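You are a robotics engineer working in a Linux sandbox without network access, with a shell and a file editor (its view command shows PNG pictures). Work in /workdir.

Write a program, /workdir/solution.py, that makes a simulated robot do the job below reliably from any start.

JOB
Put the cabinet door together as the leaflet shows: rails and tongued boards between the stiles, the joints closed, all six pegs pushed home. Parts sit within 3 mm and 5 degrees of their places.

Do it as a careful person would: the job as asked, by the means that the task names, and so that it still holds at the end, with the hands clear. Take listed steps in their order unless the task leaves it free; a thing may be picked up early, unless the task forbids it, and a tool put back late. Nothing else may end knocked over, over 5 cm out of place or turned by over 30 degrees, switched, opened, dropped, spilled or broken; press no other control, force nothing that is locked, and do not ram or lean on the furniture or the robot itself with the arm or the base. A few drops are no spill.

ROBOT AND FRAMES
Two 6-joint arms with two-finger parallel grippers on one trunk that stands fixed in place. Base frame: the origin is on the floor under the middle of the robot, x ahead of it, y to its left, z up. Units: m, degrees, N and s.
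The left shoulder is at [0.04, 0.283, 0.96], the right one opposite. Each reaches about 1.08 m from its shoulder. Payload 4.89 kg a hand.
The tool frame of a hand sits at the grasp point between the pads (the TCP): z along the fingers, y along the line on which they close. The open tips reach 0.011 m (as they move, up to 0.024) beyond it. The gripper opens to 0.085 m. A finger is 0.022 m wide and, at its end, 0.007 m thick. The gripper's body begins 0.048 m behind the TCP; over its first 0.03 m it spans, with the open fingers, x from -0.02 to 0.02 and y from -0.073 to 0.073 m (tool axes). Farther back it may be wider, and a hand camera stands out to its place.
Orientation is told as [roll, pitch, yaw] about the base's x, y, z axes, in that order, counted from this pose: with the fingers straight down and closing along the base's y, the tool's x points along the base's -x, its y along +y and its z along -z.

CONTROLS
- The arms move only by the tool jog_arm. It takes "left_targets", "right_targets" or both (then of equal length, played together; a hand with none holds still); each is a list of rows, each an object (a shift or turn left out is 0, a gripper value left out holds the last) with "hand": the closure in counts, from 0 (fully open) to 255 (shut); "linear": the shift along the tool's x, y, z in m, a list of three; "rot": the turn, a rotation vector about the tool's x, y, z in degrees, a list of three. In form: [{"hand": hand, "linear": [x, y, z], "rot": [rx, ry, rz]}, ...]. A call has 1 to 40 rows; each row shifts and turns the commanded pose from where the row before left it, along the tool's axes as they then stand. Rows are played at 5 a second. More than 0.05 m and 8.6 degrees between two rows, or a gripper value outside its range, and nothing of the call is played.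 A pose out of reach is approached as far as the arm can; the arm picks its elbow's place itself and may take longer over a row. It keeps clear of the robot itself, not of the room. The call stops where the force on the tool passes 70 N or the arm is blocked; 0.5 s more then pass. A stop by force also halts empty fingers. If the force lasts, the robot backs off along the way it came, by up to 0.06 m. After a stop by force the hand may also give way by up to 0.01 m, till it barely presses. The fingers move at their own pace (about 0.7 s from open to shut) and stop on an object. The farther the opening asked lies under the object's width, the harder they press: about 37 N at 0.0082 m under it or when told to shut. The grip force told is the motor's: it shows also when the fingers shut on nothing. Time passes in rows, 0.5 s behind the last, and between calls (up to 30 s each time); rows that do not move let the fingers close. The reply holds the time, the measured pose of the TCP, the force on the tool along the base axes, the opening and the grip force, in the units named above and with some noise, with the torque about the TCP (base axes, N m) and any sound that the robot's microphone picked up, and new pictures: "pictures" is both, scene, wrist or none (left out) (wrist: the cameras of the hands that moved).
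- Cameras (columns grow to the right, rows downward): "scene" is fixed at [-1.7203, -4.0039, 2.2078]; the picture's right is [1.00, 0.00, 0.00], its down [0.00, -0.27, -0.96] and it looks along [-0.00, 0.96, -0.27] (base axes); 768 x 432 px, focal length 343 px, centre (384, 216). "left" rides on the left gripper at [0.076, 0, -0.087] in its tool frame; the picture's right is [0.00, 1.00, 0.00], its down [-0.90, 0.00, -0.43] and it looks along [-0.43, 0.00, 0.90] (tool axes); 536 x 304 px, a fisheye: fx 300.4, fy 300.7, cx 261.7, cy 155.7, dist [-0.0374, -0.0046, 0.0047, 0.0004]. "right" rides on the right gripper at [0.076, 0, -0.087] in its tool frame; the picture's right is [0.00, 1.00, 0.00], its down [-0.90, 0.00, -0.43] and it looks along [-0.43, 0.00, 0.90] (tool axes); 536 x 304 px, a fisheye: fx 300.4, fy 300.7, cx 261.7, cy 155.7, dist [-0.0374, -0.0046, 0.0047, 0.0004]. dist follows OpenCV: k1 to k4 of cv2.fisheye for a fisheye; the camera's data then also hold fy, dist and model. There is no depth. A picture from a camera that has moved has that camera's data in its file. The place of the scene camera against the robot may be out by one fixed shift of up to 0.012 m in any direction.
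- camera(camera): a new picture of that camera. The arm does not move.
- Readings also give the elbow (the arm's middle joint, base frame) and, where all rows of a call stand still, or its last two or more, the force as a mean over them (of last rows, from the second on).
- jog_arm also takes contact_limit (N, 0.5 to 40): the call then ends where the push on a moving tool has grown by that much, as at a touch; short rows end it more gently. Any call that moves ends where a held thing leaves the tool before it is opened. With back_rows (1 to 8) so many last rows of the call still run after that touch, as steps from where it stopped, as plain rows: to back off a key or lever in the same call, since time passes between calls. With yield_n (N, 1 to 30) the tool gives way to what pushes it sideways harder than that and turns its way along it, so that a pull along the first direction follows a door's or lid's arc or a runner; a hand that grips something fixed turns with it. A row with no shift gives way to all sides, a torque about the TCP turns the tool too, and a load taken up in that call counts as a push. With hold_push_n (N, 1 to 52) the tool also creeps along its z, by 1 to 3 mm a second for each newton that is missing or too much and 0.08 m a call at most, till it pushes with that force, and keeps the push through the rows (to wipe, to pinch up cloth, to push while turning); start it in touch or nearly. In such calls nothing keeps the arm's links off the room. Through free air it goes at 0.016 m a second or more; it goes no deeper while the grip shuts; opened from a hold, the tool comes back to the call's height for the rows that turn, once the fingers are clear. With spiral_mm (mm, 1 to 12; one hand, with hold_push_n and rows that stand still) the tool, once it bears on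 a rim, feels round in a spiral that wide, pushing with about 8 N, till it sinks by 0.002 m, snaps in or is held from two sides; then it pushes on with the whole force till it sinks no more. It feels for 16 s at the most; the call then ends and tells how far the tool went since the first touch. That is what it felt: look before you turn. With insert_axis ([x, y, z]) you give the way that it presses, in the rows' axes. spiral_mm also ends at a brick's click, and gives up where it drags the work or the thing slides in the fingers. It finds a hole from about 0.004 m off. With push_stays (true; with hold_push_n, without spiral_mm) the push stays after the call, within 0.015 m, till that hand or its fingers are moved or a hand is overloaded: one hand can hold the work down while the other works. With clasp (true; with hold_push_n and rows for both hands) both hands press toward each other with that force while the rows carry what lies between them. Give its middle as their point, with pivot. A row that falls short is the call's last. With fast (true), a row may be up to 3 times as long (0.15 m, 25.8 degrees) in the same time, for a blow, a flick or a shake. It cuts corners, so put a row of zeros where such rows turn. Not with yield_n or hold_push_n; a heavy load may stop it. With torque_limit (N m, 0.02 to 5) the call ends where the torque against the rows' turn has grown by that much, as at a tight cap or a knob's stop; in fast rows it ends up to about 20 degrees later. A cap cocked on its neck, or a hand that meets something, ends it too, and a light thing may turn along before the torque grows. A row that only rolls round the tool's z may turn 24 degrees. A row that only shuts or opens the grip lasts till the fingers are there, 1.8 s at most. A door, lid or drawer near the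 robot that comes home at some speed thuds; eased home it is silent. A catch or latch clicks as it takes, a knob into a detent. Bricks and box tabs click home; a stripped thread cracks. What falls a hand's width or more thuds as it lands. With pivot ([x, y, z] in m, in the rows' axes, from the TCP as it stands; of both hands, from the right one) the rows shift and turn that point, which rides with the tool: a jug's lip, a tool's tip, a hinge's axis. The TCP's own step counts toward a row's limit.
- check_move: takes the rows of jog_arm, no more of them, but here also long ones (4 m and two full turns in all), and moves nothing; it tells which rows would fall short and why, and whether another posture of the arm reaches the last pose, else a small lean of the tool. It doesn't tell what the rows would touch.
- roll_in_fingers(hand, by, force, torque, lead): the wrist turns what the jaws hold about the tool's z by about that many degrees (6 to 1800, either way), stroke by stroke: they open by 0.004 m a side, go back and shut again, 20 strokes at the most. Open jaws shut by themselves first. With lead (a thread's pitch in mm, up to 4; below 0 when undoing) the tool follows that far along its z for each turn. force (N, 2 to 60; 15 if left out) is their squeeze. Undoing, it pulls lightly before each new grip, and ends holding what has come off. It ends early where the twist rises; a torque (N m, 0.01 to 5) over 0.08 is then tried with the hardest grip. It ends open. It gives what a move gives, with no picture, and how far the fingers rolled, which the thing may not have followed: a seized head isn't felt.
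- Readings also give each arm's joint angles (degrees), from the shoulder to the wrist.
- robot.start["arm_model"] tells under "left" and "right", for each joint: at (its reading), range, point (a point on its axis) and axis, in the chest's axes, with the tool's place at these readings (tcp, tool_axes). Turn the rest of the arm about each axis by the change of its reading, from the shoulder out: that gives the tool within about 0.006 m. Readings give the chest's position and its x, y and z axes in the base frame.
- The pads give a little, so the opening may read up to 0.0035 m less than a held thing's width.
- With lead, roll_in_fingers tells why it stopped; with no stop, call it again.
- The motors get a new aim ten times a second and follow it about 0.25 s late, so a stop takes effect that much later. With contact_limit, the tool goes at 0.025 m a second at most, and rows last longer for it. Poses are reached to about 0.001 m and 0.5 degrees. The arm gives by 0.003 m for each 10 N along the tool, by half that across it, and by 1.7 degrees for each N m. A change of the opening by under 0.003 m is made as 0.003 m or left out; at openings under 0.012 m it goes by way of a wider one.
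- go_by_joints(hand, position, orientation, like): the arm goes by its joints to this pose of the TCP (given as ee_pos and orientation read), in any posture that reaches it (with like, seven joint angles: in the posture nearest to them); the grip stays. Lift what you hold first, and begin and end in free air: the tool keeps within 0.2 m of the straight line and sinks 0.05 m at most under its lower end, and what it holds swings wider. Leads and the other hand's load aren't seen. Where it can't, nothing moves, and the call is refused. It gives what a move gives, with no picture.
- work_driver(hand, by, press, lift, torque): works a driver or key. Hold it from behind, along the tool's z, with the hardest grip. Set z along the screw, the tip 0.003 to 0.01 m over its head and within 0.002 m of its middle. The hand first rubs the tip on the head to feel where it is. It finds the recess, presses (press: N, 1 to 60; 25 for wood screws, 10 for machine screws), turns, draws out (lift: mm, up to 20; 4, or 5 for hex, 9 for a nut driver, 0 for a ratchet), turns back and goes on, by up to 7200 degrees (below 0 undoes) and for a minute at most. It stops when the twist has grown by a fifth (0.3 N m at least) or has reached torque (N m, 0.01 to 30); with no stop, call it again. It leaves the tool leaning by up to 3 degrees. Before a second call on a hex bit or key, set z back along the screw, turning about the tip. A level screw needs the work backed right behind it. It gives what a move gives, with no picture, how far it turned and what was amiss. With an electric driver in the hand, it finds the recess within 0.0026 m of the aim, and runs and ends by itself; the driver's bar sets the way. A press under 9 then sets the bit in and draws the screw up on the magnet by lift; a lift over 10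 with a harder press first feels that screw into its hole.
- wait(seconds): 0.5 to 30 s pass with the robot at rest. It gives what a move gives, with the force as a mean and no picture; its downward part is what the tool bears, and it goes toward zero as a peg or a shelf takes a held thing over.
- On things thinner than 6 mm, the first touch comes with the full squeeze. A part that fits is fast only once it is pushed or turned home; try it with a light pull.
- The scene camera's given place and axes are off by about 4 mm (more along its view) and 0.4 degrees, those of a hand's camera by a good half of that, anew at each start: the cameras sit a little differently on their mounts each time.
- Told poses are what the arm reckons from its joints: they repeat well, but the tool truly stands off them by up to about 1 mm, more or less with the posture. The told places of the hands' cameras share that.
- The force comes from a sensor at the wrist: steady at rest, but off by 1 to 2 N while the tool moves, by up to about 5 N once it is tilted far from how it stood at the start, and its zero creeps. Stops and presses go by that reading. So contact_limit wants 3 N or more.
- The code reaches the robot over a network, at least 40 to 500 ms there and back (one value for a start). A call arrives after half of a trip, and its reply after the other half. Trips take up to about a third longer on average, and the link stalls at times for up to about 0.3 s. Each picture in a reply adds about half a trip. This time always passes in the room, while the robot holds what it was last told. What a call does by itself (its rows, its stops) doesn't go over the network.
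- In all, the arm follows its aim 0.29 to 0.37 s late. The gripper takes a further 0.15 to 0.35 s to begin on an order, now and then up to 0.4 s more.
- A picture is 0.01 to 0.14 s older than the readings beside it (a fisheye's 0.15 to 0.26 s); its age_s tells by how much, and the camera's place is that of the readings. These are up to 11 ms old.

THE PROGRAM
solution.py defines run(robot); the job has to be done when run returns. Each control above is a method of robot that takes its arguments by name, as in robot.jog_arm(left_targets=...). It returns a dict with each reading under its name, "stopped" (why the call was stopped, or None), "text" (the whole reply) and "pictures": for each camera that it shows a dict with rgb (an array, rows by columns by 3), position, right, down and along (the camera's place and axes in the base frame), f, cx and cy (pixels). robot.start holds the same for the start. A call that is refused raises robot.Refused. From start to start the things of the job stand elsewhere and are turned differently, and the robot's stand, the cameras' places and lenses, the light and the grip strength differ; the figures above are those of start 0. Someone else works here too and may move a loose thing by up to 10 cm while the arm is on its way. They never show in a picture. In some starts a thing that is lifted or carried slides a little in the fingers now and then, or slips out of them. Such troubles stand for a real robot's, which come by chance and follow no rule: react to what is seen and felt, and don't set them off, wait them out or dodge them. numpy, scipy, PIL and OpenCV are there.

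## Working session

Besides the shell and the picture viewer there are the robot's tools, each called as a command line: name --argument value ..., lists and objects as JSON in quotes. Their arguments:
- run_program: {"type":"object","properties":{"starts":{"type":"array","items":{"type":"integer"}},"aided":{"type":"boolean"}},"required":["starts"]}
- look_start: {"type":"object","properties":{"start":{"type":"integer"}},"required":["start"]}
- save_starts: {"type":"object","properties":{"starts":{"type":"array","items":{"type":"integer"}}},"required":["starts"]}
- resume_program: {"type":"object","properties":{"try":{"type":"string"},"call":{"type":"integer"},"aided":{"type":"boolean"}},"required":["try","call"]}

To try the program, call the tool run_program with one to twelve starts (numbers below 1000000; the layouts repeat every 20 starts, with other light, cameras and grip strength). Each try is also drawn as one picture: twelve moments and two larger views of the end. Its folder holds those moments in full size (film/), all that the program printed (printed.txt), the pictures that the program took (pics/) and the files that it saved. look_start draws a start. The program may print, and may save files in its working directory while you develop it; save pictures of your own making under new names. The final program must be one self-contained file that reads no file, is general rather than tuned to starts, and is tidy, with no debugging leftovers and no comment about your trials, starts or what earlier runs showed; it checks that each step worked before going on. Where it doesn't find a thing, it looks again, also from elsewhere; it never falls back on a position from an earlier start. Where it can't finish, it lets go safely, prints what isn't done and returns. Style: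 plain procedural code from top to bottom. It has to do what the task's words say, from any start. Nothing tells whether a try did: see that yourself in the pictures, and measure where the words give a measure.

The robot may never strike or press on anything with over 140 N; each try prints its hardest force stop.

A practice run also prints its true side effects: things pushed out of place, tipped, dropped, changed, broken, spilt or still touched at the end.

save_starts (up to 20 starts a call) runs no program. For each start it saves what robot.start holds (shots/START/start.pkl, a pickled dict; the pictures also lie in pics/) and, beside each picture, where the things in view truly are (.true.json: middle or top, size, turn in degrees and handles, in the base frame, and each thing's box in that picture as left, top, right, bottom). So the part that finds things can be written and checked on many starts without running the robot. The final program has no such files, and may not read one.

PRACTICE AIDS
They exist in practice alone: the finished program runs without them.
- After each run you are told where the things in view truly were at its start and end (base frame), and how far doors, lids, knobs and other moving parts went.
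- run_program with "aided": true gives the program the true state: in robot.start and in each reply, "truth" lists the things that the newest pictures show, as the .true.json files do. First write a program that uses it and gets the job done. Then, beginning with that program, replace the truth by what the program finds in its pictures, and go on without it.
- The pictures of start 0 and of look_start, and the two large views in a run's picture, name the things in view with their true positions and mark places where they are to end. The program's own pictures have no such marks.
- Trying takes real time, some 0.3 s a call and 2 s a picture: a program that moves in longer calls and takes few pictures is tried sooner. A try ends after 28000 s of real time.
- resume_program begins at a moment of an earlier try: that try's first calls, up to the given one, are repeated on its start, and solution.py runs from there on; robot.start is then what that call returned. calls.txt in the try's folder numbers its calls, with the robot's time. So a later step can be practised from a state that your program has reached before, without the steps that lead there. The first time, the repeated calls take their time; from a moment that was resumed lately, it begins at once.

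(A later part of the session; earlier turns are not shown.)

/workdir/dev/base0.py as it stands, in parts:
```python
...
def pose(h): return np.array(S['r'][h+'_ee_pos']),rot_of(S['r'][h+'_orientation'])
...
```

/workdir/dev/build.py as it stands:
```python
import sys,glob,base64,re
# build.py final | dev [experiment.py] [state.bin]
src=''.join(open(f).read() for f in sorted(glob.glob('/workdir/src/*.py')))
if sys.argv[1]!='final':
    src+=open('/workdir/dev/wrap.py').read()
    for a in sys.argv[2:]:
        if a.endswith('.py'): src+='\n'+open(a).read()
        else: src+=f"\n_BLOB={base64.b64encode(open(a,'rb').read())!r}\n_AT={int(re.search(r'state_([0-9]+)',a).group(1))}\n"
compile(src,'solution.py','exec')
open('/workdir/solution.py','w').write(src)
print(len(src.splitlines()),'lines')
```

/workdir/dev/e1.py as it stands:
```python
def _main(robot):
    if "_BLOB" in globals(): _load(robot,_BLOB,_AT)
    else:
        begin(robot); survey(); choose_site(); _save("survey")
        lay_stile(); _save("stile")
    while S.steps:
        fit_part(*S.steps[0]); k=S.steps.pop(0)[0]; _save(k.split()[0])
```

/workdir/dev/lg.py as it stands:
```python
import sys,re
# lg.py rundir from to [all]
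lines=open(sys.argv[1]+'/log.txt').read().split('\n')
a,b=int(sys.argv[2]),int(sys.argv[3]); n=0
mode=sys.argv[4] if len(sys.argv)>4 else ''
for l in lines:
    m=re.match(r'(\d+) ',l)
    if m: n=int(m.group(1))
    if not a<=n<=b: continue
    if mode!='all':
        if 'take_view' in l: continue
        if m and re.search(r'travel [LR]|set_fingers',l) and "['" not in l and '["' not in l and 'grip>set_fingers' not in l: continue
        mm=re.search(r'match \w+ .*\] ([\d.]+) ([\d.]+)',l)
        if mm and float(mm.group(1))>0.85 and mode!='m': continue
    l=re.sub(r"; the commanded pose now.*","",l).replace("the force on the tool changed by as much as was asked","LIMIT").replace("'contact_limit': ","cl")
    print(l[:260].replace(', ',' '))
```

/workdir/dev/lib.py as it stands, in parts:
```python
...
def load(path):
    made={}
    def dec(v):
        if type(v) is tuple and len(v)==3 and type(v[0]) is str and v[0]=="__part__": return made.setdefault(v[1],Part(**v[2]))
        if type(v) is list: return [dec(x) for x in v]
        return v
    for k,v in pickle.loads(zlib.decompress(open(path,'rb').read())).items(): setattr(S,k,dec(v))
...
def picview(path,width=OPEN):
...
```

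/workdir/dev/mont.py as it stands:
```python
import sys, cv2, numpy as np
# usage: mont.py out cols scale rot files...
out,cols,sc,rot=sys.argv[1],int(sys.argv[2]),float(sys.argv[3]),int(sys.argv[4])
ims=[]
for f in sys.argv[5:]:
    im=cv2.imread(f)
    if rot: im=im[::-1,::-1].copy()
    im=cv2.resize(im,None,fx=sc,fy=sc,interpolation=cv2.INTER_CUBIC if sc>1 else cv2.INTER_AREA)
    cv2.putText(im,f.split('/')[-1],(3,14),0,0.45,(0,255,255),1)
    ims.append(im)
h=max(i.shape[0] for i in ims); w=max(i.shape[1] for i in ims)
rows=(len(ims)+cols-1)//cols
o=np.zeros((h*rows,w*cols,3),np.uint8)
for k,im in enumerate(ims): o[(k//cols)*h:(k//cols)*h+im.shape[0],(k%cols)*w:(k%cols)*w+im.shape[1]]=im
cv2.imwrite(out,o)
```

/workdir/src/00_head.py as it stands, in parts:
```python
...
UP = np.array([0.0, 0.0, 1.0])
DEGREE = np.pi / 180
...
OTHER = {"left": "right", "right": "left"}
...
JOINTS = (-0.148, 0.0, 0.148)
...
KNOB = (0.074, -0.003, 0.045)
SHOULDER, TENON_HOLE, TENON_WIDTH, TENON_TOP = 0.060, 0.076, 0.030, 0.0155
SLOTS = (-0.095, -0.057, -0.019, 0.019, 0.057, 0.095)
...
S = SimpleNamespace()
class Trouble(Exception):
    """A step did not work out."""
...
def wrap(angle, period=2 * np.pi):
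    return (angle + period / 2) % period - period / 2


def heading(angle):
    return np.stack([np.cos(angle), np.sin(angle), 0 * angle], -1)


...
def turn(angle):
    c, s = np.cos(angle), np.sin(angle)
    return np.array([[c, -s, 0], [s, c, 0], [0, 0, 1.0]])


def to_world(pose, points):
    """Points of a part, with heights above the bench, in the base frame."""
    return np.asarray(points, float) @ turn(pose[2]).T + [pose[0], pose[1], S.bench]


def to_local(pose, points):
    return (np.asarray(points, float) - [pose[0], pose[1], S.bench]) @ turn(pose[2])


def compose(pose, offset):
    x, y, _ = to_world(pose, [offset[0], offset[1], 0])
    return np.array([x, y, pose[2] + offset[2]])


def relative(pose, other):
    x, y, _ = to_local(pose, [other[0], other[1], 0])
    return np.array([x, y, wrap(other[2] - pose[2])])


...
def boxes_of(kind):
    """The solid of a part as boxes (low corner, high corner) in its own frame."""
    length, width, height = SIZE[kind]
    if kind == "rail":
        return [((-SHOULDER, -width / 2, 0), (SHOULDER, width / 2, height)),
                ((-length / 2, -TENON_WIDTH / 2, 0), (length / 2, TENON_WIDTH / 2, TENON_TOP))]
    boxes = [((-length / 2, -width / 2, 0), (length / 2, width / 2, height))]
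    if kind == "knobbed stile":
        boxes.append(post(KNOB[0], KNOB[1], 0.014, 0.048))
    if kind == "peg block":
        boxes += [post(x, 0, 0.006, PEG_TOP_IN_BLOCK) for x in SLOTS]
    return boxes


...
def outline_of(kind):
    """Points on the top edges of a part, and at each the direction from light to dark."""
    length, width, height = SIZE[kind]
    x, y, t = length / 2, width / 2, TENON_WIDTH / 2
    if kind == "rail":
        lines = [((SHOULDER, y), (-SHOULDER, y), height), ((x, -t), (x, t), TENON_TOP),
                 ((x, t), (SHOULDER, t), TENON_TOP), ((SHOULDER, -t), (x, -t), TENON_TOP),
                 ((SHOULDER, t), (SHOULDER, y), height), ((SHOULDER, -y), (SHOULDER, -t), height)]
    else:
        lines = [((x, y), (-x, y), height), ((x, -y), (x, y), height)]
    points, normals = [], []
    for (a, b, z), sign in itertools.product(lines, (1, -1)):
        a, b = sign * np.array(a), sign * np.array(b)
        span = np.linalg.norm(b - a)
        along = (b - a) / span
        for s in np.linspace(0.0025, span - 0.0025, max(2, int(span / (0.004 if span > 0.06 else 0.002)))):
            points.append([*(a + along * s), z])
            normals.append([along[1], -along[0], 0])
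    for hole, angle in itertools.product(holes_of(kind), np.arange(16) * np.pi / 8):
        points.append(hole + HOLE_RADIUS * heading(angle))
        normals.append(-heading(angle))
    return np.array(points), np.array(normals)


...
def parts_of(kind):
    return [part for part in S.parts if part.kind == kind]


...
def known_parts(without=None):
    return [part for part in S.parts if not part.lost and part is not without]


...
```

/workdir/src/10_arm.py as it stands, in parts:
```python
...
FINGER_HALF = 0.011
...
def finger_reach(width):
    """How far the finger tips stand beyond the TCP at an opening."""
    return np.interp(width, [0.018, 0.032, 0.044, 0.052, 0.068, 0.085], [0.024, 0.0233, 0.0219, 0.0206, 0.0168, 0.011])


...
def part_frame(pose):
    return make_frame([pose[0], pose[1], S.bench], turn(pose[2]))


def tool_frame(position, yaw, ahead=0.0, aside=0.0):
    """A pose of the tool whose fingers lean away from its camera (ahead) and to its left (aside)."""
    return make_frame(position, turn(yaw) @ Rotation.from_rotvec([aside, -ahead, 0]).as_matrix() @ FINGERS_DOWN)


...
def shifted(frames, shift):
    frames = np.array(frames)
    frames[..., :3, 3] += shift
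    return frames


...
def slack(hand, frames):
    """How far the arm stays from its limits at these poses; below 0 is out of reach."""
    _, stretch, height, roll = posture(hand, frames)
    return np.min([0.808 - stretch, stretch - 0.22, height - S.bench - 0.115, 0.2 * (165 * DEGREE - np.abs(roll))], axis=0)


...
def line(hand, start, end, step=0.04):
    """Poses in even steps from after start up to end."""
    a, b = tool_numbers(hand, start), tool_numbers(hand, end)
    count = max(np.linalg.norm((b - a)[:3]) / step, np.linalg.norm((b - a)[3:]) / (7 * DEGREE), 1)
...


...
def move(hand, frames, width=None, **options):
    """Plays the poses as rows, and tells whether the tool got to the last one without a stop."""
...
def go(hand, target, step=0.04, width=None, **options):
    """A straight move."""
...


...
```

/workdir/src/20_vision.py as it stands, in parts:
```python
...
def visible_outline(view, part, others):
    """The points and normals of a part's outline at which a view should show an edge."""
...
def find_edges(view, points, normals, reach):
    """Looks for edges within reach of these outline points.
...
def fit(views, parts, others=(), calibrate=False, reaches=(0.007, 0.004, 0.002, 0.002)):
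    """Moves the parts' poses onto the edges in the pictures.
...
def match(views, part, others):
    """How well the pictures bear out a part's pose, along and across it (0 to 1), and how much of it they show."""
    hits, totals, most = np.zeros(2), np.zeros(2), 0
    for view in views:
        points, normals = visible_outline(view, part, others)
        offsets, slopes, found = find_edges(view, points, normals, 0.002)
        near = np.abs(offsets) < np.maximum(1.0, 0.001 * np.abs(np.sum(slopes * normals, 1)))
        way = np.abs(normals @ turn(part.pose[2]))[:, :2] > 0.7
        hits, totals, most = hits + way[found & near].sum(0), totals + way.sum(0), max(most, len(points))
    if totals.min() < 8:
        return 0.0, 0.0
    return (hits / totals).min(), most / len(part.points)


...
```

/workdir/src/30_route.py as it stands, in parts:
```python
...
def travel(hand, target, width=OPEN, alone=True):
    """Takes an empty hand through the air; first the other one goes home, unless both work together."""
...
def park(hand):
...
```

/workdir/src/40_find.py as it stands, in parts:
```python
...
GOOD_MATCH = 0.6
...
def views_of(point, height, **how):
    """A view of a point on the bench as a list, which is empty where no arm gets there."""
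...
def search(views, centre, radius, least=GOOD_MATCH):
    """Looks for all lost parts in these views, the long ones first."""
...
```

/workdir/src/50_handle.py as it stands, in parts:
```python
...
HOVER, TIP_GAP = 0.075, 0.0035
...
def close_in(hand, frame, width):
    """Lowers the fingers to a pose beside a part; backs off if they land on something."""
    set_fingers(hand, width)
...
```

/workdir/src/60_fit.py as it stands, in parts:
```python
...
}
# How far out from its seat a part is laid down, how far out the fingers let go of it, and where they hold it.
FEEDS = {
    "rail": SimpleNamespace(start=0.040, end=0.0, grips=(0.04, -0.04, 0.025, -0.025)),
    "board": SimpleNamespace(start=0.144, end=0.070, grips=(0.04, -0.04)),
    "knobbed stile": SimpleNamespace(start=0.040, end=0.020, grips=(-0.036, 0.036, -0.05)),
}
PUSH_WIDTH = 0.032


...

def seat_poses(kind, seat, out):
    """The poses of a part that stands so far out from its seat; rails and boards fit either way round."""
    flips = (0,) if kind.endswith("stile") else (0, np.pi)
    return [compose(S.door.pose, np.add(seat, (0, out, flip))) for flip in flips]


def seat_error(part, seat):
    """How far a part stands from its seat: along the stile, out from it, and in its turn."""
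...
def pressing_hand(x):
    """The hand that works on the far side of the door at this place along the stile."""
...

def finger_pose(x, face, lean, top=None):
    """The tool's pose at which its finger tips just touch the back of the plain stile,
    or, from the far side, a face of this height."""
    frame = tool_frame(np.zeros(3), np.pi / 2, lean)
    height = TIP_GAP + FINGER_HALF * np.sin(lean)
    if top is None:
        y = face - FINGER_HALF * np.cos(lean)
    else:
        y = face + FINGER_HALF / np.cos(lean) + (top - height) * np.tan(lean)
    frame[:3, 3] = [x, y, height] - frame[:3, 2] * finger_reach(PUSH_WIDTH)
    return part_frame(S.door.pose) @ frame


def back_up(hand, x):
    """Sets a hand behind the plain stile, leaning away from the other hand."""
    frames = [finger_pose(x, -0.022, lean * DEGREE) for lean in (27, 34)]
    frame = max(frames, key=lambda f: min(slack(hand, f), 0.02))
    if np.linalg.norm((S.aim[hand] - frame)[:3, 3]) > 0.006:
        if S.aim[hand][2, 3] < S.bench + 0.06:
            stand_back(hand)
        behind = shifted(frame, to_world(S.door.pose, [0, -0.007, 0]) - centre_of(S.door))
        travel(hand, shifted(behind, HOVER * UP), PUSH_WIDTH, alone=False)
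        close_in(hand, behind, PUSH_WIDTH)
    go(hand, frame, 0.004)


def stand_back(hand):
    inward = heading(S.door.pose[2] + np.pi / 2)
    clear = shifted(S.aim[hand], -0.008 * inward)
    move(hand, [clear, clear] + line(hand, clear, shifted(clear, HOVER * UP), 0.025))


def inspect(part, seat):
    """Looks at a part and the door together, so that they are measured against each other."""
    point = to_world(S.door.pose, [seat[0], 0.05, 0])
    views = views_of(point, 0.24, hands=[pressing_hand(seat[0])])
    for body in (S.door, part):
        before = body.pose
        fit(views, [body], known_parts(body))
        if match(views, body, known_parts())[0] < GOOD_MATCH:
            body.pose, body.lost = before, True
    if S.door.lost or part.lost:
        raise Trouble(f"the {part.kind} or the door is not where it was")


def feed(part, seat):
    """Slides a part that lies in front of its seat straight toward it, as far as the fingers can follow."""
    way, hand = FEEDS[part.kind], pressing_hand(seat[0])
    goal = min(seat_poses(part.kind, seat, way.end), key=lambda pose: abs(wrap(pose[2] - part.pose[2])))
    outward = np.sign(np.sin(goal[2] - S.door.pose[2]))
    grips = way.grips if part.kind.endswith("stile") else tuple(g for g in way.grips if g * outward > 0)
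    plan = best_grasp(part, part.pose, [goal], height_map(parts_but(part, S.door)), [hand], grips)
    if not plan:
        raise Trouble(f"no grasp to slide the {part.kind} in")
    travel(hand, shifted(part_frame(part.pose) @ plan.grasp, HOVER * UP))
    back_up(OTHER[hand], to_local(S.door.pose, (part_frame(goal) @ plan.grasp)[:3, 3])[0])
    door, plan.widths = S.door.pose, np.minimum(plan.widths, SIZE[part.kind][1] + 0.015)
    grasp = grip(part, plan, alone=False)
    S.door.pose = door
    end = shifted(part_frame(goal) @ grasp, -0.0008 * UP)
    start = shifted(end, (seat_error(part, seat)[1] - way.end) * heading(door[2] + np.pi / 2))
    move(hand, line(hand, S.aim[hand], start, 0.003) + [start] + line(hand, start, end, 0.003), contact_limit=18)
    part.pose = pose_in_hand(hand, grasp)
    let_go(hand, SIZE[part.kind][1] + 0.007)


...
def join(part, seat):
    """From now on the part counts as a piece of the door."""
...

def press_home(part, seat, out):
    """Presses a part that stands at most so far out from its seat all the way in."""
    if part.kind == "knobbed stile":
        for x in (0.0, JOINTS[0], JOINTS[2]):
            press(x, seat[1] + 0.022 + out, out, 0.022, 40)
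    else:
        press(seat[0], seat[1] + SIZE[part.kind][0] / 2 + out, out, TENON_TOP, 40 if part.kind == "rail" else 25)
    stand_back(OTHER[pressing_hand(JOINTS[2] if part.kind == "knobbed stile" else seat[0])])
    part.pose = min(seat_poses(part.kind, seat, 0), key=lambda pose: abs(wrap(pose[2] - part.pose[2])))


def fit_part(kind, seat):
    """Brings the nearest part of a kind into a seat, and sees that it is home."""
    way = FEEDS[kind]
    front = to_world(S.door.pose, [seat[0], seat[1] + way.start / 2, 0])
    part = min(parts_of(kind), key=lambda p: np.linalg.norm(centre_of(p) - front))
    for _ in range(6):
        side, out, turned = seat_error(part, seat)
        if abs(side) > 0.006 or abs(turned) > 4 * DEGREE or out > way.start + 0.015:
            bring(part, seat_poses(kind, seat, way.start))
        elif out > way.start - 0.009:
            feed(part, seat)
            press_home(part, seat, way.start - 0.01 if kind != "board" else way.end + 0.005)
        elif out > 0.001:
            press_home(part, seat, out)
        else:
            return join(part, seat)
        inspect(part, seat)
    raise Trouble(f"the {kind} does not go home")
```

View /tmp/o.png

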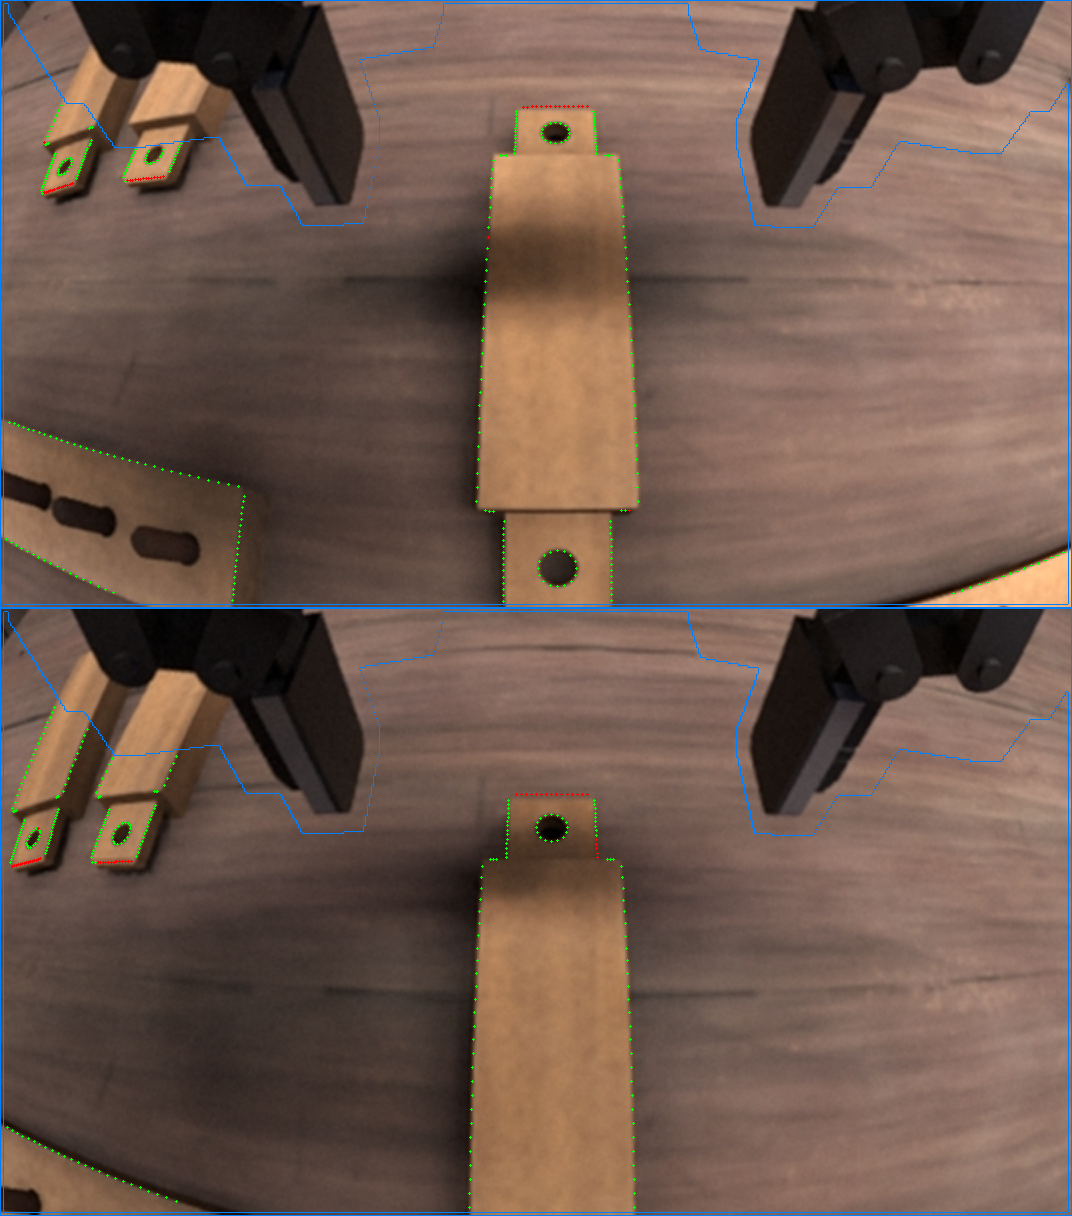

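```bash
cd /workdir; cat > /tmp/a.py <<'EOF'
exec(open('/workdir/dev/lib.py').read())
load('/workdir/runs/012_start1/state_0060_stile.bin')
r=min(parts_of('rail'),key=lambda p:np.linalg.norm(p.pose[:2]-[0.8789,0.2072]))
r.pose=np.array([0.7739,0.1292,np.radians(-179.84)])
ims=[]
for n in ('095','097','105'):
    v=picview(f'/workdir/runs/012_start1/pics/{n}_left')
    for p in parts_of('rail'):
        pts,nr=visible_outline(v,p,S.parts)
        off,sl,f=find_edges(v,pts,nr,0.004)
        mm=off/np.sum(sl*nr,1)*1000
        loc=to_local(p.pose,pts); ln=nr@turn(p.pose[2])
        for s in (1,-1):
            for name,m in (('end',(loc[:,0]*s>0.0895)),('shoulder',(abs(loc[:,0]*s-0.06)<1e-4)&(ln[:,0]*s>0.9)),('hole+',(abs(loc[:,0]*s-0.076)<0.006)&(abs(loc[:,1])<0.006)&(ln[:,0]*s>0.7)),('hole-',(abs(loc[:,0]*s-0.076)<0.006)&(abs(loc[:,1])<0.006)&(ln[:,0]*s<-0.7))):
                if m.sum()>2:
                    ray=to_local(p.pose,v.position)-loc[m].mean(0)
                    print(n,p.pose[:2],s,name,m.sum(),f[m].sum(),'%.2f'%np.median(mm[m]),'view slope outward %.2f'%(ray[0]*s/ray[2]))
    if n=='097': cv2.imwrite('/tmp/o.png',cv2.resize(v.rgb[::-1,::-1,::-1].astype(np.uint8)[0:300,130:400],None,fx=3,fy=3,interpolation=cv2.INTER_CUBIC))
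EOF
python /tmp/a.py
```

```text
095 [0.9299 0.3114] 1 end 15 15 1.62 view slope outward 0.80
095 [0.9299 0.3114] 1 hole- 5 5 0.09 view slope outward 0.86
095 [0.9313 0.3919] -1 end 15 15 2.23 view slope outward 1.02
095 [0.9313 0.3919] -1 shoulder 6 6 -0.21 view slope outward 1.24
095 [0.9313 0.3919] -1 hole+ 5 5 0.53 view slope outward 1.12
095 [0.9313 0.3919] -1 hole- 5 5 0.28 view slope outward 1.07
095 [0.7739 0.1292] 1 shoulder 6 6 -0.54 view slope outward 0.09
095 [0.7739 0.1292] 1 hole+ 5 5 -0.30 view slope outward 0.02
095 [0.7739 0.1292] 1 hole- 5 5 0.21 view slope outward -0.03
095 [0.7739 0.1292] -1 end 15 15 -1.68 view slope outward -0.96
095 [0.7739 0.1292] -1 shoulder 6 6 0.42 view slope outward -0.82
095 [0.7739 0.1292] -1 hole+ 5 5 0.53 view slope outward -0.86
095 [0.7739 0.1292] -1 hole- 5 5 -0.13 view slope outward -0.91
097 [0.9299 0.3114] 1 end 5 5 1.36 view slope outward 0.89
097 [0.9313 0.3919] -1 end 14 14 2.55 view slope outward 1.05
097 [0.7739 0.1292] 1 end 15 15 -0.45 view slope outward 0.21
097 [0.7739 0.1292] 1 shoulder 6 6 -0.21 view slope outward 0.35
097 [0.7739 0.1292] 1 hole+ 5 5 -0.09 view slope outward 0.29
097 [0.7739 0.1292] 1 hole- 5 5 0.37 view slope outward 0.25
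097 [0.7739 0.1292] -1 end 15 15 -1.54 view slope outward -1.01
097 [0.7739 0.1292] -1 shoulder 6 6 0.74 view slope outward -0.91
097 [0.7739 0.1292] -1 hole+ 5 5 0.62 view slope outward -0.93
097 [0.7739 0.1292] -1 hole- 5 5 -0.07 view slope outward -0.97
105 [0.9299 0.3114] 1 end 15 15 1.44 view slope outward 0.57
105 [0.9299 0.3114] 1 shoulder 6 6 0.06 view slope outward 0.77
105 [0.9299 0.3114] 1 hole+ 5 5 0.61 view slope outward 0.68
105 [0.9299 0.3114] 1 hole- 5 5 -0.24 view slope outward 0.62
105 [0.9313 0.3919] -1 end 15 15 2.11 view slope outward 0.78
105 [0.9313 0.3919] -1 shoulder 6 6 0.22 view slope outward 1.00
105 [0.9313 0.3919] -1 hole+ 5 5 0.92 view slope outward 0.89
105 [0.9313 0.3919] -1 hole- 5 5 -0.22 view slope outward 0.84
105 [0.7739 0.1292] -1 end 15 15 -2.00 view slope outward -0.73
105 [0.7739 0.1292] -1 shoulder 6 6 -0.09 view slope outward -0.58
105 [0.7739 0.1292] -1 hole+ 5 5 0.21 view slope outward -0.62
105 [0.7739 0.1292] -1 hole- 5 5 0.01 view slope outward -0.67
```

View /tmp/o.png

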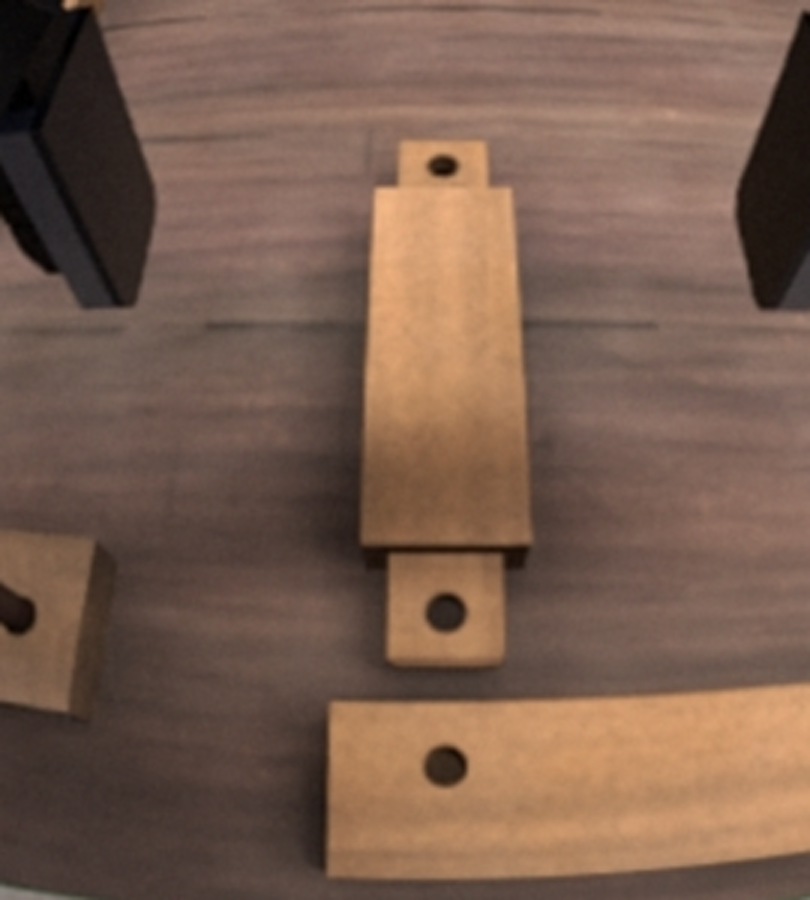

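```bash
cd /workdir; python - <<'EOF'
import re
def sub(f,a,b,n=1):
    s=open(f).read(); assert s.count(a)>=1,(f,a); open(f,'w').write(s.replace(a,b) if n==0 else s.replace(a,b,n))
open('dev/ed.py','w').write('''def sub(f,a,b):
    f='/workdir/'+f; s=open(f).read(); assert s.count(a)==1,(f,a,s.count(a)); open(f,'w').write(s.replace(a,b))
def swap(f,name,new):
    """replace top-level def name by new text"""
    import re
    f='/workdir/'+f; s=open(f).read()
    m=re.search(r'^(@[^\\n]*\\n)?def '+name+r'\\(.*?(?=^\\S|\\Z)',s,re.S|re.M) if False else None
    lines=s.split('\\n'); i=next(k for k,l in enumerate(lines) if l.startswith('def '+name+'(')); j=i+1
    while j<len(lines) and (lines[j]=='' or lines[j][0] in ' )'): j+=1
    lines[i:j]=(new.strip('\\n').split('\\n')+['','']) if new.strip() else []
    if j>=len(s.split('\\n')) and new.strip(): lines.append('')
    open(f,'w').write('\\n'.join(lines))
''')
exec(open('dev/ed.py').read())
sub('src/00_head.py',"SHOULDER, TENON_HOLE, TENON_WIDTH, TENON_TOP = 0.060, 0.076, 0.030, 0.0155","SHOULDER, TENON_HOLE, TENON_WIDTH, TENON_TOP, TENON_TIP = 0.060, 0.076, 0.030, 0.0155, 0.0135")
sub('src/00_head.py',"(length / 2, TENON_WIDTH / 2, TENON_TOP))]","(length / 2, TENON_WIDTH / 2, TENON_TIP))]")
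sub('src/00_head.py',"((x, -t), (x, t), TENON_TOP),","((x, -t), (x, t), TENON_TIP),")
sub('src/20_vision.py','''    if totals.min() < 8:
        return 0.0, 0.0
    return (hits / totals).min(), most / len(part.points)''','''    shares = [hit / total for hit, total in zip(hits, totals) if total >= 8]
    return min(shares, default=0.0), most / len(part.points) * (len(shares) == 2)''')
EOF
cat > /tmp/a.py <<'EOF'
exec(open('/workdir/dev/lib.py').read())
load('/workdir/runs/012_start1/state_0060_stile.bin')
for p in parts_of('rail'): p.boxes=boxes_of('rail'); p.points,p.normals=outline_of('rail')
r=min(parts_of('rail'),key=lambda p:np.linalg.norm(p.pose[:2]-[0.8789,0.2072]))
r.pose=np.array([0.7739,0.1292,np.radians(-179.84)])
for n in ('095','097','105'):
    v=picview(f'/workdir/runs/012_start1/pics/{n}_left')
    fit([v],[r],S.parts)
    print(r.pose,match([v],r,S.parts))
EOF
python /tmp/a.py; python dev/build.py dev dev/e1.py
```

```text
[ 0.7743  0.129  -3.1386] (np.float64(1.0), 0.8917525773195877)
[ 0.7744  0.1288 -3.1389] (np.float64(0.9838709677419355), 0.979381443298969)
[ 0.7737  0.1292 -3.1386] (np.float64(0.9565217391304348), 0.6134020618556701)
1416 lines
```

run_program --starts '[1,0]' --aided true

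```text
start 1: the program ran to its end; ended at 259 s after 99 calls; force stops 0; side effects: none; picture: runs/013_start1/film.png
truly, at the start (base frame, m): plain door stile middle [0.877, -0.043, 0.751], turned 119.0 degrees; knobbed door stile middle [0.685, -0.029, 0.764], turned -83.0 degrees; door rail middle [0.878, 0.207, 0.751], turned -103.0 degrees; door rail middle [0.929, 0.312, 0.751], turned -91.0 degrees; door rail middle [0.93, 0.392, 0.751], turned -83.0 degrees; tongued board middle [0.709, -0.27, 0.749], turned -91.0 degrees; tongued board middle [0.747, -0.396, 0.749], turned -69.0 degrees; tongued board middle [0.895, -0.263, 0.749], turned -96.0 degrees; tongued board middle [0.957, -0.389, 0.749], turned -61.0 degrees; door peg middle [0.701, 0.434, 0.768], turned -93.0 degrees; door peg middle [0.699, 0.396, 0.768], turned -93.0 degrees; door peg middle [0.697, 0.358, 0.768], turned -93.0 degrees; door peg middle [0.695, 0.32, 0.768], turned -93.0 degrees; door peg middle [0.693, 0.282, 0.768], turned -93.0 degrees; door peg middle [0.691, 0.244, 0.768], turned -93.0 degrees; peg block middle [0.696, 0.339, 0.75], turned -93.0 degrees
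truly, at the end (base frame, m): plain door stile middle [0.65, -0.019, 0.751], turned 89.0 degrees; knobbed door stile middle [0.799, -0.489, 0.764], turned -180.0 degrees; door rail middle [0.743, 0.129, 0.751], turned -90.0 degrees; door rail middle [0.929, 0.312, 0.751], turned -91.0 degrees; door rail middle [0.93, 0.392, 0.751], turned -83.0 degrees; tongued board middle [0.709, -0.27, 0.749], turned -91.0 degrees; tongued board middle [0.747, -0.396, 0.749], turned -69.0 degrees; tongued board middle [0.895, -0.263, 0.749], turned -96.0 degrees; tongued board middle [0.957, -0.389, 0.749], turned -61.0 degrees; door peg middle [0.701, 0.434, 0.768], turned -93.0 degrees; door peg middle [0.699, 0.396, 0.768], turned -93.0 degrees; door peg middle [0.697, 0.358, 0.768], turned -93.0 degrees; door peg middle [0.695, 0.32, 0.768], turned -93.0 degrees; door peg middle [0.693, 0.282, 0.768], turned -93.0 degrees; door peg middle [0.691, 0.244, 0.768], turned -93.0 degrees; peg block middle [0.696, 0.339, 0.75], turned -93.0 degrees
ceback (most recent call last):
  File "solution.py", line 1394, in run
    (_main if "_main" in globals() else _run0)(_Proxy(robot))
    ~~~~~~~~~~~~~~~~~~~~~~~~~~~~~~~~~~~~~~~~~~^^^^^^^^^^^^^^^
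  File "solution.py", line 1416, in _main
    fit_part(*S.steps[0]); k=S.steps.pop(0)[0]; _save(k.split()[0])
    ~~~~~~~~^^^^^^^^^^^^^
  File "solution.py", line 1287, in fit_part
    inspect(part, seat)
    ~~~~~~~^^^^^^^^^^^^
  File "solution.py", line 1200, in inspect
    raise Trouble(f"the {part.kind} or the door is not where it was")
<run_path>.Trouble: the rail or the door is not where it was

calls 99 real 218

start 0: the program ran to its end; ended at 237 s after 98 calls; force stops 0; side effects: none; picture: runs/013_start0/film.png
truly, at the start (base frame, m): plain door stile middle [0.88, -0.103, 0.751], turned 120.0 degrees; knobbed door stile middle [0.683, -0.067, 0.764], turned -87.0 degrees; door rail middle [0.935, 0.172, 0.751], turned -89.0 degrees; door rail middle [0.847, 0.244, 0.751], turned -92.0 degrees; door rail middle [0.83, 0.314, 0.751], turned -92.0 degrees; tongued board middle [0.742, -0.325, 0.749], turned -89.0 degrees; tongued board middle [0.753, -0.444, 0.749], turned -91.0 degrees; tongued board middle [0.912, -0.329, 0.749], turned -94.0 degrees; tongued board middle [0.938, -0.42, 0.749], turned -88.0 degrees; door peg middle [0.671, 0.358, 0.768], turned -87.0 degrees; door peg middle [0.673, 0.32, 0.768], turned -87.0 degrees; door peg middle [0.674, 0.282, 0.768], turned -87.0 degrees; door peg middle [0.676, 0.244, 0.768], turned -87.0 degrees; door peg middle [0.678, 0.207, 0.768], turned -87.0 degrees; door peg middle [0.68, 0.169, 0.768], turned -87.0 degrees; peg block middle [0.675, 0.263, 0.75], turned -87.0 degrees
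truly, at the end (base frame, m): plain door stile middle [0.648, -0.053, 0.751], turned 90.0 degrees; knobbed door stile middle [0.799, -0.534, 0.764], turned -180.0 degrees; door rail middle [0.935, 0.172, 0.751], turned -89.0 degrees; door rail middle [0.754, 0.094, 0.751], turned -90.0 degrees; door rail middle [0.83, 0.314, 0.751], turned -92.0 degrees; tongued board middle [0.742, -0.325, 0.749], turned -89.0 degrees; tongued board middle [0.753, -0.444, 0.749], turned -91.0 degrees; tongued board middle [0.912, -0.329, 0.749], turned -94.0 degrees; tongued board middle [0.938, -0.42, 0.749], turned -88.0 degrees; door peg middle [0.671, 0.358, 0.768], turned -87.0 degrees; door peg middle [0.673, 0.32, 0.768], turned -87.0 degrees; door peg middle [0.674, 0.282, 0.768], turned -87.0 degrees; door peg middle [0.676, 0.244, 0.768], turned -87.0 degrees; door peg middle [0.678, 0.207, 0.768], turned -87.0 degrees; door peg middle [0.68, 0.169, 0.768], turned -87.0 degrees; peg block middle [0.675, 0.263, 0.75], turned -87.0 degrees
ceback (most recent call last):
  File "solution.py", line 1394, in run
    (_main if "_main" in globals() else _run0)(_Proxy(robot))
    ~~~~~~~~~~~~~~~~~~~~~~~~~~~~~~~~~~~~~~~~~~^^^^^^^^^^^^^^^
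  File "solution.py", line 1416, in _main
    fit_part(*S.steps[0]); k=S.steps.pop(0)[0]; _save(k.split()[0])
    ~~~~~~~~^^^^^^^^^^^^^
  File "solution.py", line 1287, in fit_part
    inspect(part, seat)
    ~~~~~~~^^^^^^^^^^^^
  File "solution.py", line 1200, in inspect
    raise Trouble(f"the {part.kind} or the door is not where it was")
<run_path>.Trouble: the rail or the door is not where it was

calls 98 real 212
```

```bash
cd /workdir; python dev/lg.py runs/013_start1 78 99 m | grep -v "^  File\|^    [~a-z(]\|Traceback"; python dev/lg.py runs/013_start0 78 99 m| grep -v "^  File\|^    [~a-z(]\|Traceback"; ls runs/013_start1/pics | tail -3;  ls runs/013_start0/pics | tail -5
```

```text
79 t=210 fit_part>feed>back_up>close_in R 15 {cl7} [0.6019 0.1273 0.7691] [0.0 -27.0 0.6] F [-1.2 0.1 1.0] w 0.032  
80 t=211 fit_part>feed>back_up R 2  [0.6083 0.1271 0.7693] [0.0 -26.9 0.6] F [-1.7 0.1 0.7] w 0.032  
     match update rail [0.7728 0.1297 -179.7126] 0.98 0.61 (0.8 -0.3 0.3)
     match update rail [0.93 0.3122 179.3288] 1.00 0.38 (1.0 0.2 0.3)
     match update rail [0.9311 0.3924 7.5558] 0.98 0.48 (1.1 0.3 0.6)
84 t=220 feed>grip>grip>close_in L 16 {cl7} [0.8131 0.1301 0.765] [-0.1 -0.1 0.3] F [-0.1 0.4 0.3] w 0.0587  
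85 t=223 feed>grip>grip>set_fingers L 1  [0.813 0.1301 0.7651] [-0.1 -0.2 0.3] F [0.5 0.5 1.3] w 0.0439  
     match grip rail [0.7728 0.1297 -179.8538] 1.00 0.00 (0.8 0.7 0.1)
     grip rail left in tool mm [-0.2  0.3  0. ] deg [ 0.1  -0.2  -0.15]
     seat_error feed rail -0.148 side -0.4 out 39.4 turn -0.17
87 t=228 fit_part>feed L 16 {cl18} [0.7788 0.1307 0.7653] [-0.1 -0.9 0.5] F [14.2 0.3 -0.2] w 0.0439 ('oF' [-15.4 -0.1 1.6]) 
89 t=231 fit_part>feed>let_go L 4  [0.7744 0.1297 0.8388] [-0.1 -0.5 0.4] F [0.2 0.7 -0.4] w 0.0508  
90 t=232 fit_part>press_home>press>back_up R 1  [0.609 0.1276 0.7689] [-0.1 -27.1 0.2] F [-1.8 0.3 0.4] w 0.032  
93 t=240 fit_part>press_home>press>close_in L 15 {cl7} [0.8725 0.1296 0.7658] [0.0 0.0 0.4] F [0.1 0.7 0.3] w 0.032  
94 t=246 fit_part>press_home>press L 23 {cl40} [0.8154 0.1295 0.7657] [0.0 0.0 0.4] F [-0.1 0.6 -0.1] w 0.032  
95 t=249 fit_part>press_home>press L 8  [0.8349 0.1298 0.8411] [0.0 0.0 0.4] F [-0.1 0.4 -0.5] w 0.032  
96 t=251 fit_part>press_home>stand_back R 5  [0.6003 0.1273 0.8442] [0.0 -27.1 0.2] F [-1.2 0.4 0.3] w 0.032  
     match inspect plain stile [0.6507 -0.0186 -90.606] 1.00 0.63 (-0.4 0.7 0.4)
     match inspect rail [0.7277 0.1289 179.7178] 0.19 0.63 (-15.3 -0.1 -0.3)
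  !! TROUBLE fit_part>inspect the rail or the door is not where it was
<run_path>.Trouble: the rail or the door is not where it was


78 t=193 fit_part>feed>back_up>close_in R 15 {cl7} [0.6038 0.0952 0.7689] [0.1 -27.3 0.0] F [-0.6 0.2 0.6] w 0.0316  
79 t=195 fit_part>feed>back_up R 2  [0.6108 0.0955 0.7691] [0.1 -27.2 0.1] F [-0.9 0.1 0.4] w 0.0316  
     match update rail [0.7722 0.0955 -179.7769] 0.98 0.61 (1.2 2.5 0.2)
     match update rail [0.8311 0.3163 178.0393] 0.57 0.53 (1.1 2.3 0.0)
83 t=202 feed>grip>grip>close_in L 16 {cl7} [0.812 0.0952 0.7647] [0.1 0.2 0.2] F [-0.3 0.3 0.4] w 0.0591  
84 t=205 feed>grip>grip>set_fingers L 1  [0.8119 0.0952 0.7648] [0.0 0.2 0.2] F [-0.7 0.7 0.2] w 0.044  
     match grip rail [0.7722 0.0957 -179.5791] 1.00 0.00 (1.2 1.7 -0.6)
     grip rail left in tool mm [ 0.3 -0.8  0. ] deg [-0.    0.2   0.22]
     seat_error feed rail -0.148 side 0.3 out 36.7 turn 0.10
86 t=208 fit_part>feed L 15 {cl18} [0.7949 0.0949 0.7646] [0.0 -0.3 0.2] F [-1.9 0.0 1.1] w 0.044  ["stopped in row 12 (left hand): LIMIT
88 t=212 fit_part>feed>let_go L 4  [0.7961 0.0941 0.8389] [0.0 0.2 0.3] F [-0.1 0.3 -0.3] w 0.0513  
89 t=213 fit_part>press_home>press>back_up R 1  [0.606 0.0965 0.7688] [0.0 -26.5 0.3] F [-0.6 0.1 0.7] w 0.0316  
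92 t=220 fit_part>press_home>press>close_in L 15 {cl7} [0.8728 0.0958 0.7666] [0.1 -0.1 0.3] F [-0.3 -0.1 0.6] w 0.0321  
93 t=226 fit_part>press_home>press L 24 {cl40} [0.8201 0.0967 0.7684] [0.1 -0.9 0.4] F [14.0 0.9 -0.7] w 0.0321 ('oF' [-12.9 -0.3 0.9]) 
94 t=228 fit_part>press_home>press L 8  [0.8354 0.0962 0.8415] [0.1 -0.1 0.3] F [0.0 0.4 -0.1] w 0.0321  
95 t=230 fit_part>press_home>stand_back R 5  [0.5979 0.096 0.844] [0.0 -26.5 0.3] F [-0.5 0.6 -0.1] w 0.0316  
     match inspect plain stile [0.6494 -0.0515 -90.263] 1.00 0.65 (-1.5 1.4 -0.3)
     match inspect rail [0.7386 0.0958 -179.9658] 0.14 0.69 (-15.4 1.8 0.0)
  !! TROUBLE fit_part>inspect the rail or the door is not where it was
<run_path>.Trouble: the rail or the door is not where it was


110_left.png
126_left.json
126_left.png
103_left.png
108_left.json
108_left.png
123_left.json
123_left.png
```

```bash
cd /workdir; grep -h "^8[67] \|^9[34] " runs/013_start0/log.txt runs/013_start1/log.txt | cut -c1-420; python dev/mont.py /tmp/o.png 2 1.3 180 runs/013_start1/pics/126_left.png runs/013_start0/pics/123_left.png
```

```text
86 t=208 fit_part>feed L 15 {'contact_limit': 18} [0.7949, 0.0949, 0.7646] [0.0, -0.3, 0.2] F [-1.9, 0.0, 1.1] w 0.044  ["stopped in row 12 (left hand): the force on the tool changed by as much as was asked; the commanded pose now lies on the row's line, as far along as the tool got"]
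87 t=210 fit_part>feed>let_go>set_fingers L 1  [0.7954, 0.0951, 0.7645] [0.0, 0.2, 0.2] F [-0.4, 0.2, 0.0] w 0.0513  
93 t=226 fit_part>press_home>press L 24 {'contact_limit': 40} [0.8201, 0.0967, 0.7684] [0.1, -0.9, 0.4] F [14.0, 0.9, -0.7] w 0.0321 ('oF', [-12.9, -0.3, 0.9]) 
94 t=228 fit_part>press_home>press L 8  [0.8354, 0.0962, 0.8415] [0.1, -0.1, 0.3] F [0.0, 0.4, -0.1] w 0.0321  
86 feed>grip>grip>take_view camera left
87 t=228 fit_part>feed L 16 {'contact_limit': 18} [0.7788, 0.1307, 0.7653] [-0.1, -0.9, 0.5] F [14.2, 0.3, -0.2] w 0.0439 ('oF', [-15.4, -0.1, 1.6]) 
93 t=240 fit_part>press_home>press>close_in L 15 {'contact_limit': 7} [0.8725, 0.1296, 0.7658] [0.0, 0.0, 0.4] F [0.1, 0.7, 0.3] w 0.032  
94 t=246 fit_part>press_home>press L 23 {'contact_limit': 40} [0.8154, 0.1295, 0.7657] [0.0, 0.0, 0.4] F [-0.1, 0.6, -0.1] w 0.032  
```

View /tmp/o.png

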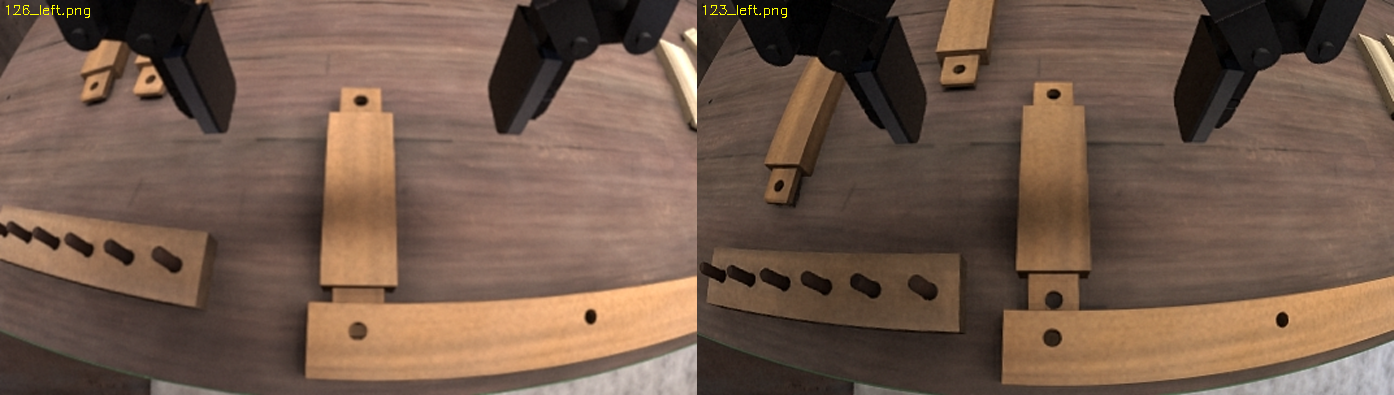

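```bash
cd /workdir; python - <<'EOF'
exec(open('dev/ed.py').read())
f='src/60_fit.py'
sub(f,'''# How far out from its seat a part is laid down, how far out the fingers let go of it, and where they hold it.
FEEDS = {
    "rail": SimpleNamespace(start=0.040, end=0.0, grips=(0.04, -0.04, 0.025, -0.025)),
    "board": SimpleNamespace(start=0.144, end=0.070, grips=(0.04, -0.04)),
    "knobbed stile": SimpleNamespace(start=0.040, end=0.020, grips=(-0.036, 0.036, -0.05)),
}
PUSH_WIDTH = 0.032
''','''# How far out from its seat a part is laid down, how far out the fingers let go of it, where they hold it,
# and the face that is then pressed: its distance from the part's middle, its height, the fingers' opening and the force.
FEEDS = {
    "rail": SimpleNamespace(start=0.040, end=0.0, grips=(0.04, -0.04, 0.025, -0.025),
                            face=0.090, top=TENON_TOP, width=0.013, force=40),
    "board": SimpleNamespace(start=0.144, end=0.070, grips=(0.04, -0.04),
                             face=0.068, top=TENON_TOP, width=0.020, force=25),
    "knobbed stile": SimpleNamespace(start=0.040, end=0.020, grips=(-0.036, 0.036, -0.05),
                                     face=0.022, top=0.022, width=0.032, force=40),
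}
BACKING_WIDTH = 0.045
''')
swap(f,'finger_pose','''
def finger_pose(x, face, lean, width, top=None):
    """The tool's pose at which its finger tips just touch the back of the plain stile,
    or, from the far side, a face of this height."""
    frame = tool_frame(np.zeros(3), np.pi / 2, lean)
    height = TIP_GAP + FINGER_HALF * np.sin(lean)
    if top is None:
        y = face - FINGER_HALF * np.cos(lean)
    else:
        y = face + FINGER_HALF / np.cos(lean) + (top - height) * np.tan(lean)
    frame[:3, 3] = [x, y, height] - frame[:3, 2] * finger_reach(width)
    return part_frame(S.door.pose) @ frame
''')
swap(f,'back_up','''
def back_up(hand, x):
    """Sets a hand behind the plain stile, leaning away from the other hand."""
    frames = [finger_pose(np.clip(x, -0.146, 0.146), -0.022, lean * DEGREE, BACKING_WIDTH) for lean in (27, 34)]
    frame = max(frames, key=lambda f: min(slack(hand, f), 0.02))
    if np.linalg.norm((S.aim[hand] - frame)[:3, 3]) > 0.006:
        if S.aim[hand][2, 3] < S.bench + 0.06:
            stand_back(hand)
        behind = shifted(frame, -0.007 * outward())
        travel(hand, shifted(behind, HOVER * UP), BACKING_WIDTH, alone=False)
        close_in(hand, behind, BACKING_WIDTH)
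    go(hand, frame, 0.004)
''')
swap(f,'stand_back','''
def stand_back(hand):
    clear = shifted(S.aim[hand], -0.008 * outward())
    move(hand, [clear, clear] + line(hand, clear, shifted(clear, HOVER * UP), 0.025))
''')
sub(f,'''def seat_poses(''','''def outward():
    """The direction from the plain stile toward the knobbed one."""
    return heading(S.door.pose[2] + np.pi / 2)


def seat_poses(''')
swap(f,'inspect','''
def inspect(part, seat):
    """Looks at a part and the door together, so that they are measured against each other."""
    out = seat_error(part, seat)[1]
    views = views_of(to_world(S.door.pose, [seat[0], 0.07 + out / 2, 0]), 0.24, hands=[pressing_hand(seat[0])])
    door, offset = S.door.pose, relative(S.door.pose, part.pose)
    fit(views, [S.door], known_parts(S.door))
    if match(views, S.door, known_parts())[0] < GOOD_MATCH:
        S.door.pose, S.door.lost, part.lost = door, True, True
        raise Trouble("the door is not where it was")
    trials = []
    for shift in sorted(np.arange(0, FEEDS[part.kind].start + 0.01, 0.005) - out, key=abs):
        part.pose = compose(S.door.pose, offset + [0, shift, 0])
        fit(views, [part], known_parts(part), reaches=(0.004, 0.002, 0.002))
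        trials.append((match(views, part, known_parts())[0], tuple(part.pose)))
        if trials[-1][0] > 0.9:
            break
    part.pose, part.lost = np.array(max(trials)[1]), max(trials)[0] < GOOD_MATCH
    if part.lost:
        raise Trouble(f"the {part.kind} is not where it was")
''')
sub(f,'''    outward = np.sign(np.sin(goal[2] - S.door.pose[2]))
    grips = way.grips if part.kind.endswith("stile") else tuple(g for g in way.grips if g * outward > 0)
''','''    grips = tuple(g for g in way.grips if g * heading(goal[2]) @ outward() > -0.01)
''')
sub(f,'''(seat_error(part, seat)[1] - way.end) * heading(door[2] + np.pi / 2))''','''(seat_error(part, seat)[1] - way.end) * outward())''')
swap(f,'press','''
def press(x, face, out, way):
    """Pushes a face that stands so far out toward the plain stile, against the other hand, until it goes no farther."""
    hand = pressing_hand(x)
    frames = [finger_pose(x, face + out + 0.007, lean * DEGREE, way.width, way.top) for lean in (0, 8, 16, 24, 30)]
    start = max(frames, key=lambda f: min(slack(hand, f), slack(hand, shifted(f, HOVER * UP)), 0.01))
    if S.aim[hand][2, 3] < S.bench + 0.06:
        stand_back(hand)
    if to_local(S.door.pose, S.aim[OTHER[hand]][:3, 3])[1] > 0 or to_local(S.door.pose, S.aim[hand][:3, 3])[1] < 0.06:
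        park(hand)
    back_up(OTHER[hand], x)
    travel(hand, shifted(start, HOVER * UP), way.width, alone=False)
    close_in(hand, start, way.width)
    near = shifted(start, -max(out - 0.005, 0.004) * outward())
    end = shifted(start, -(0.007 + out + 0.0005 * way.force) * outward())
    move(hand, line(hand, start, near, 0.004) + line(hand, near, end, 0.002), contact_limit=way.force)
    free = shifted(S.aim[hand], (0.004 + 0.0004 * way.force) * outward())
    move(hand, line(hand, S.aim[hand], free, 0.006) + [free] + line(hand, free, shifted(free, HOVER * UP), 0.025))
''')
swap(f,'press_home','''
def press_home(part, seat, out):
    """Presses a part that stands at most so far out from its seat all the way in."""
    way = FEEDS[part.kind]
    for x in (0.0, JOINTS[0], JOINTS[2]) if part.kind == "knobbed stile" else (seat[0],):
        press(x, seat[1] + way.face, out, way)
    stand_back(OTHER[pressing_hand(x)])
    part.pose = min(seat_poses(part.kind, seat, 0), key=lambda pose: abs(wrap(pose[2] - part.pose[2])))
''')
sub(f,'''way.start - 0.01 if kind != "board" else way.end + 0.005)''','''way.start - 0.008 if kind != "board" else way.start)''')
EOF
python dev/build.py dev dev/e1.py runs/013_start1/state_0060_stile.bin; ls runs/013_start*/
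```

```text
1432 lines
runs/013_start0/:
calls.txt
film
film.png
log.txt
pics
printed.txt
solution.py
state_0035_survey.bin
state_0059_stile.bin

runs/013_start1/:
calls.txt
film
film.png
log.txt
pics
printed.txt
solution.py
state_0036_survey.bin
state_0060_stile.bin
```

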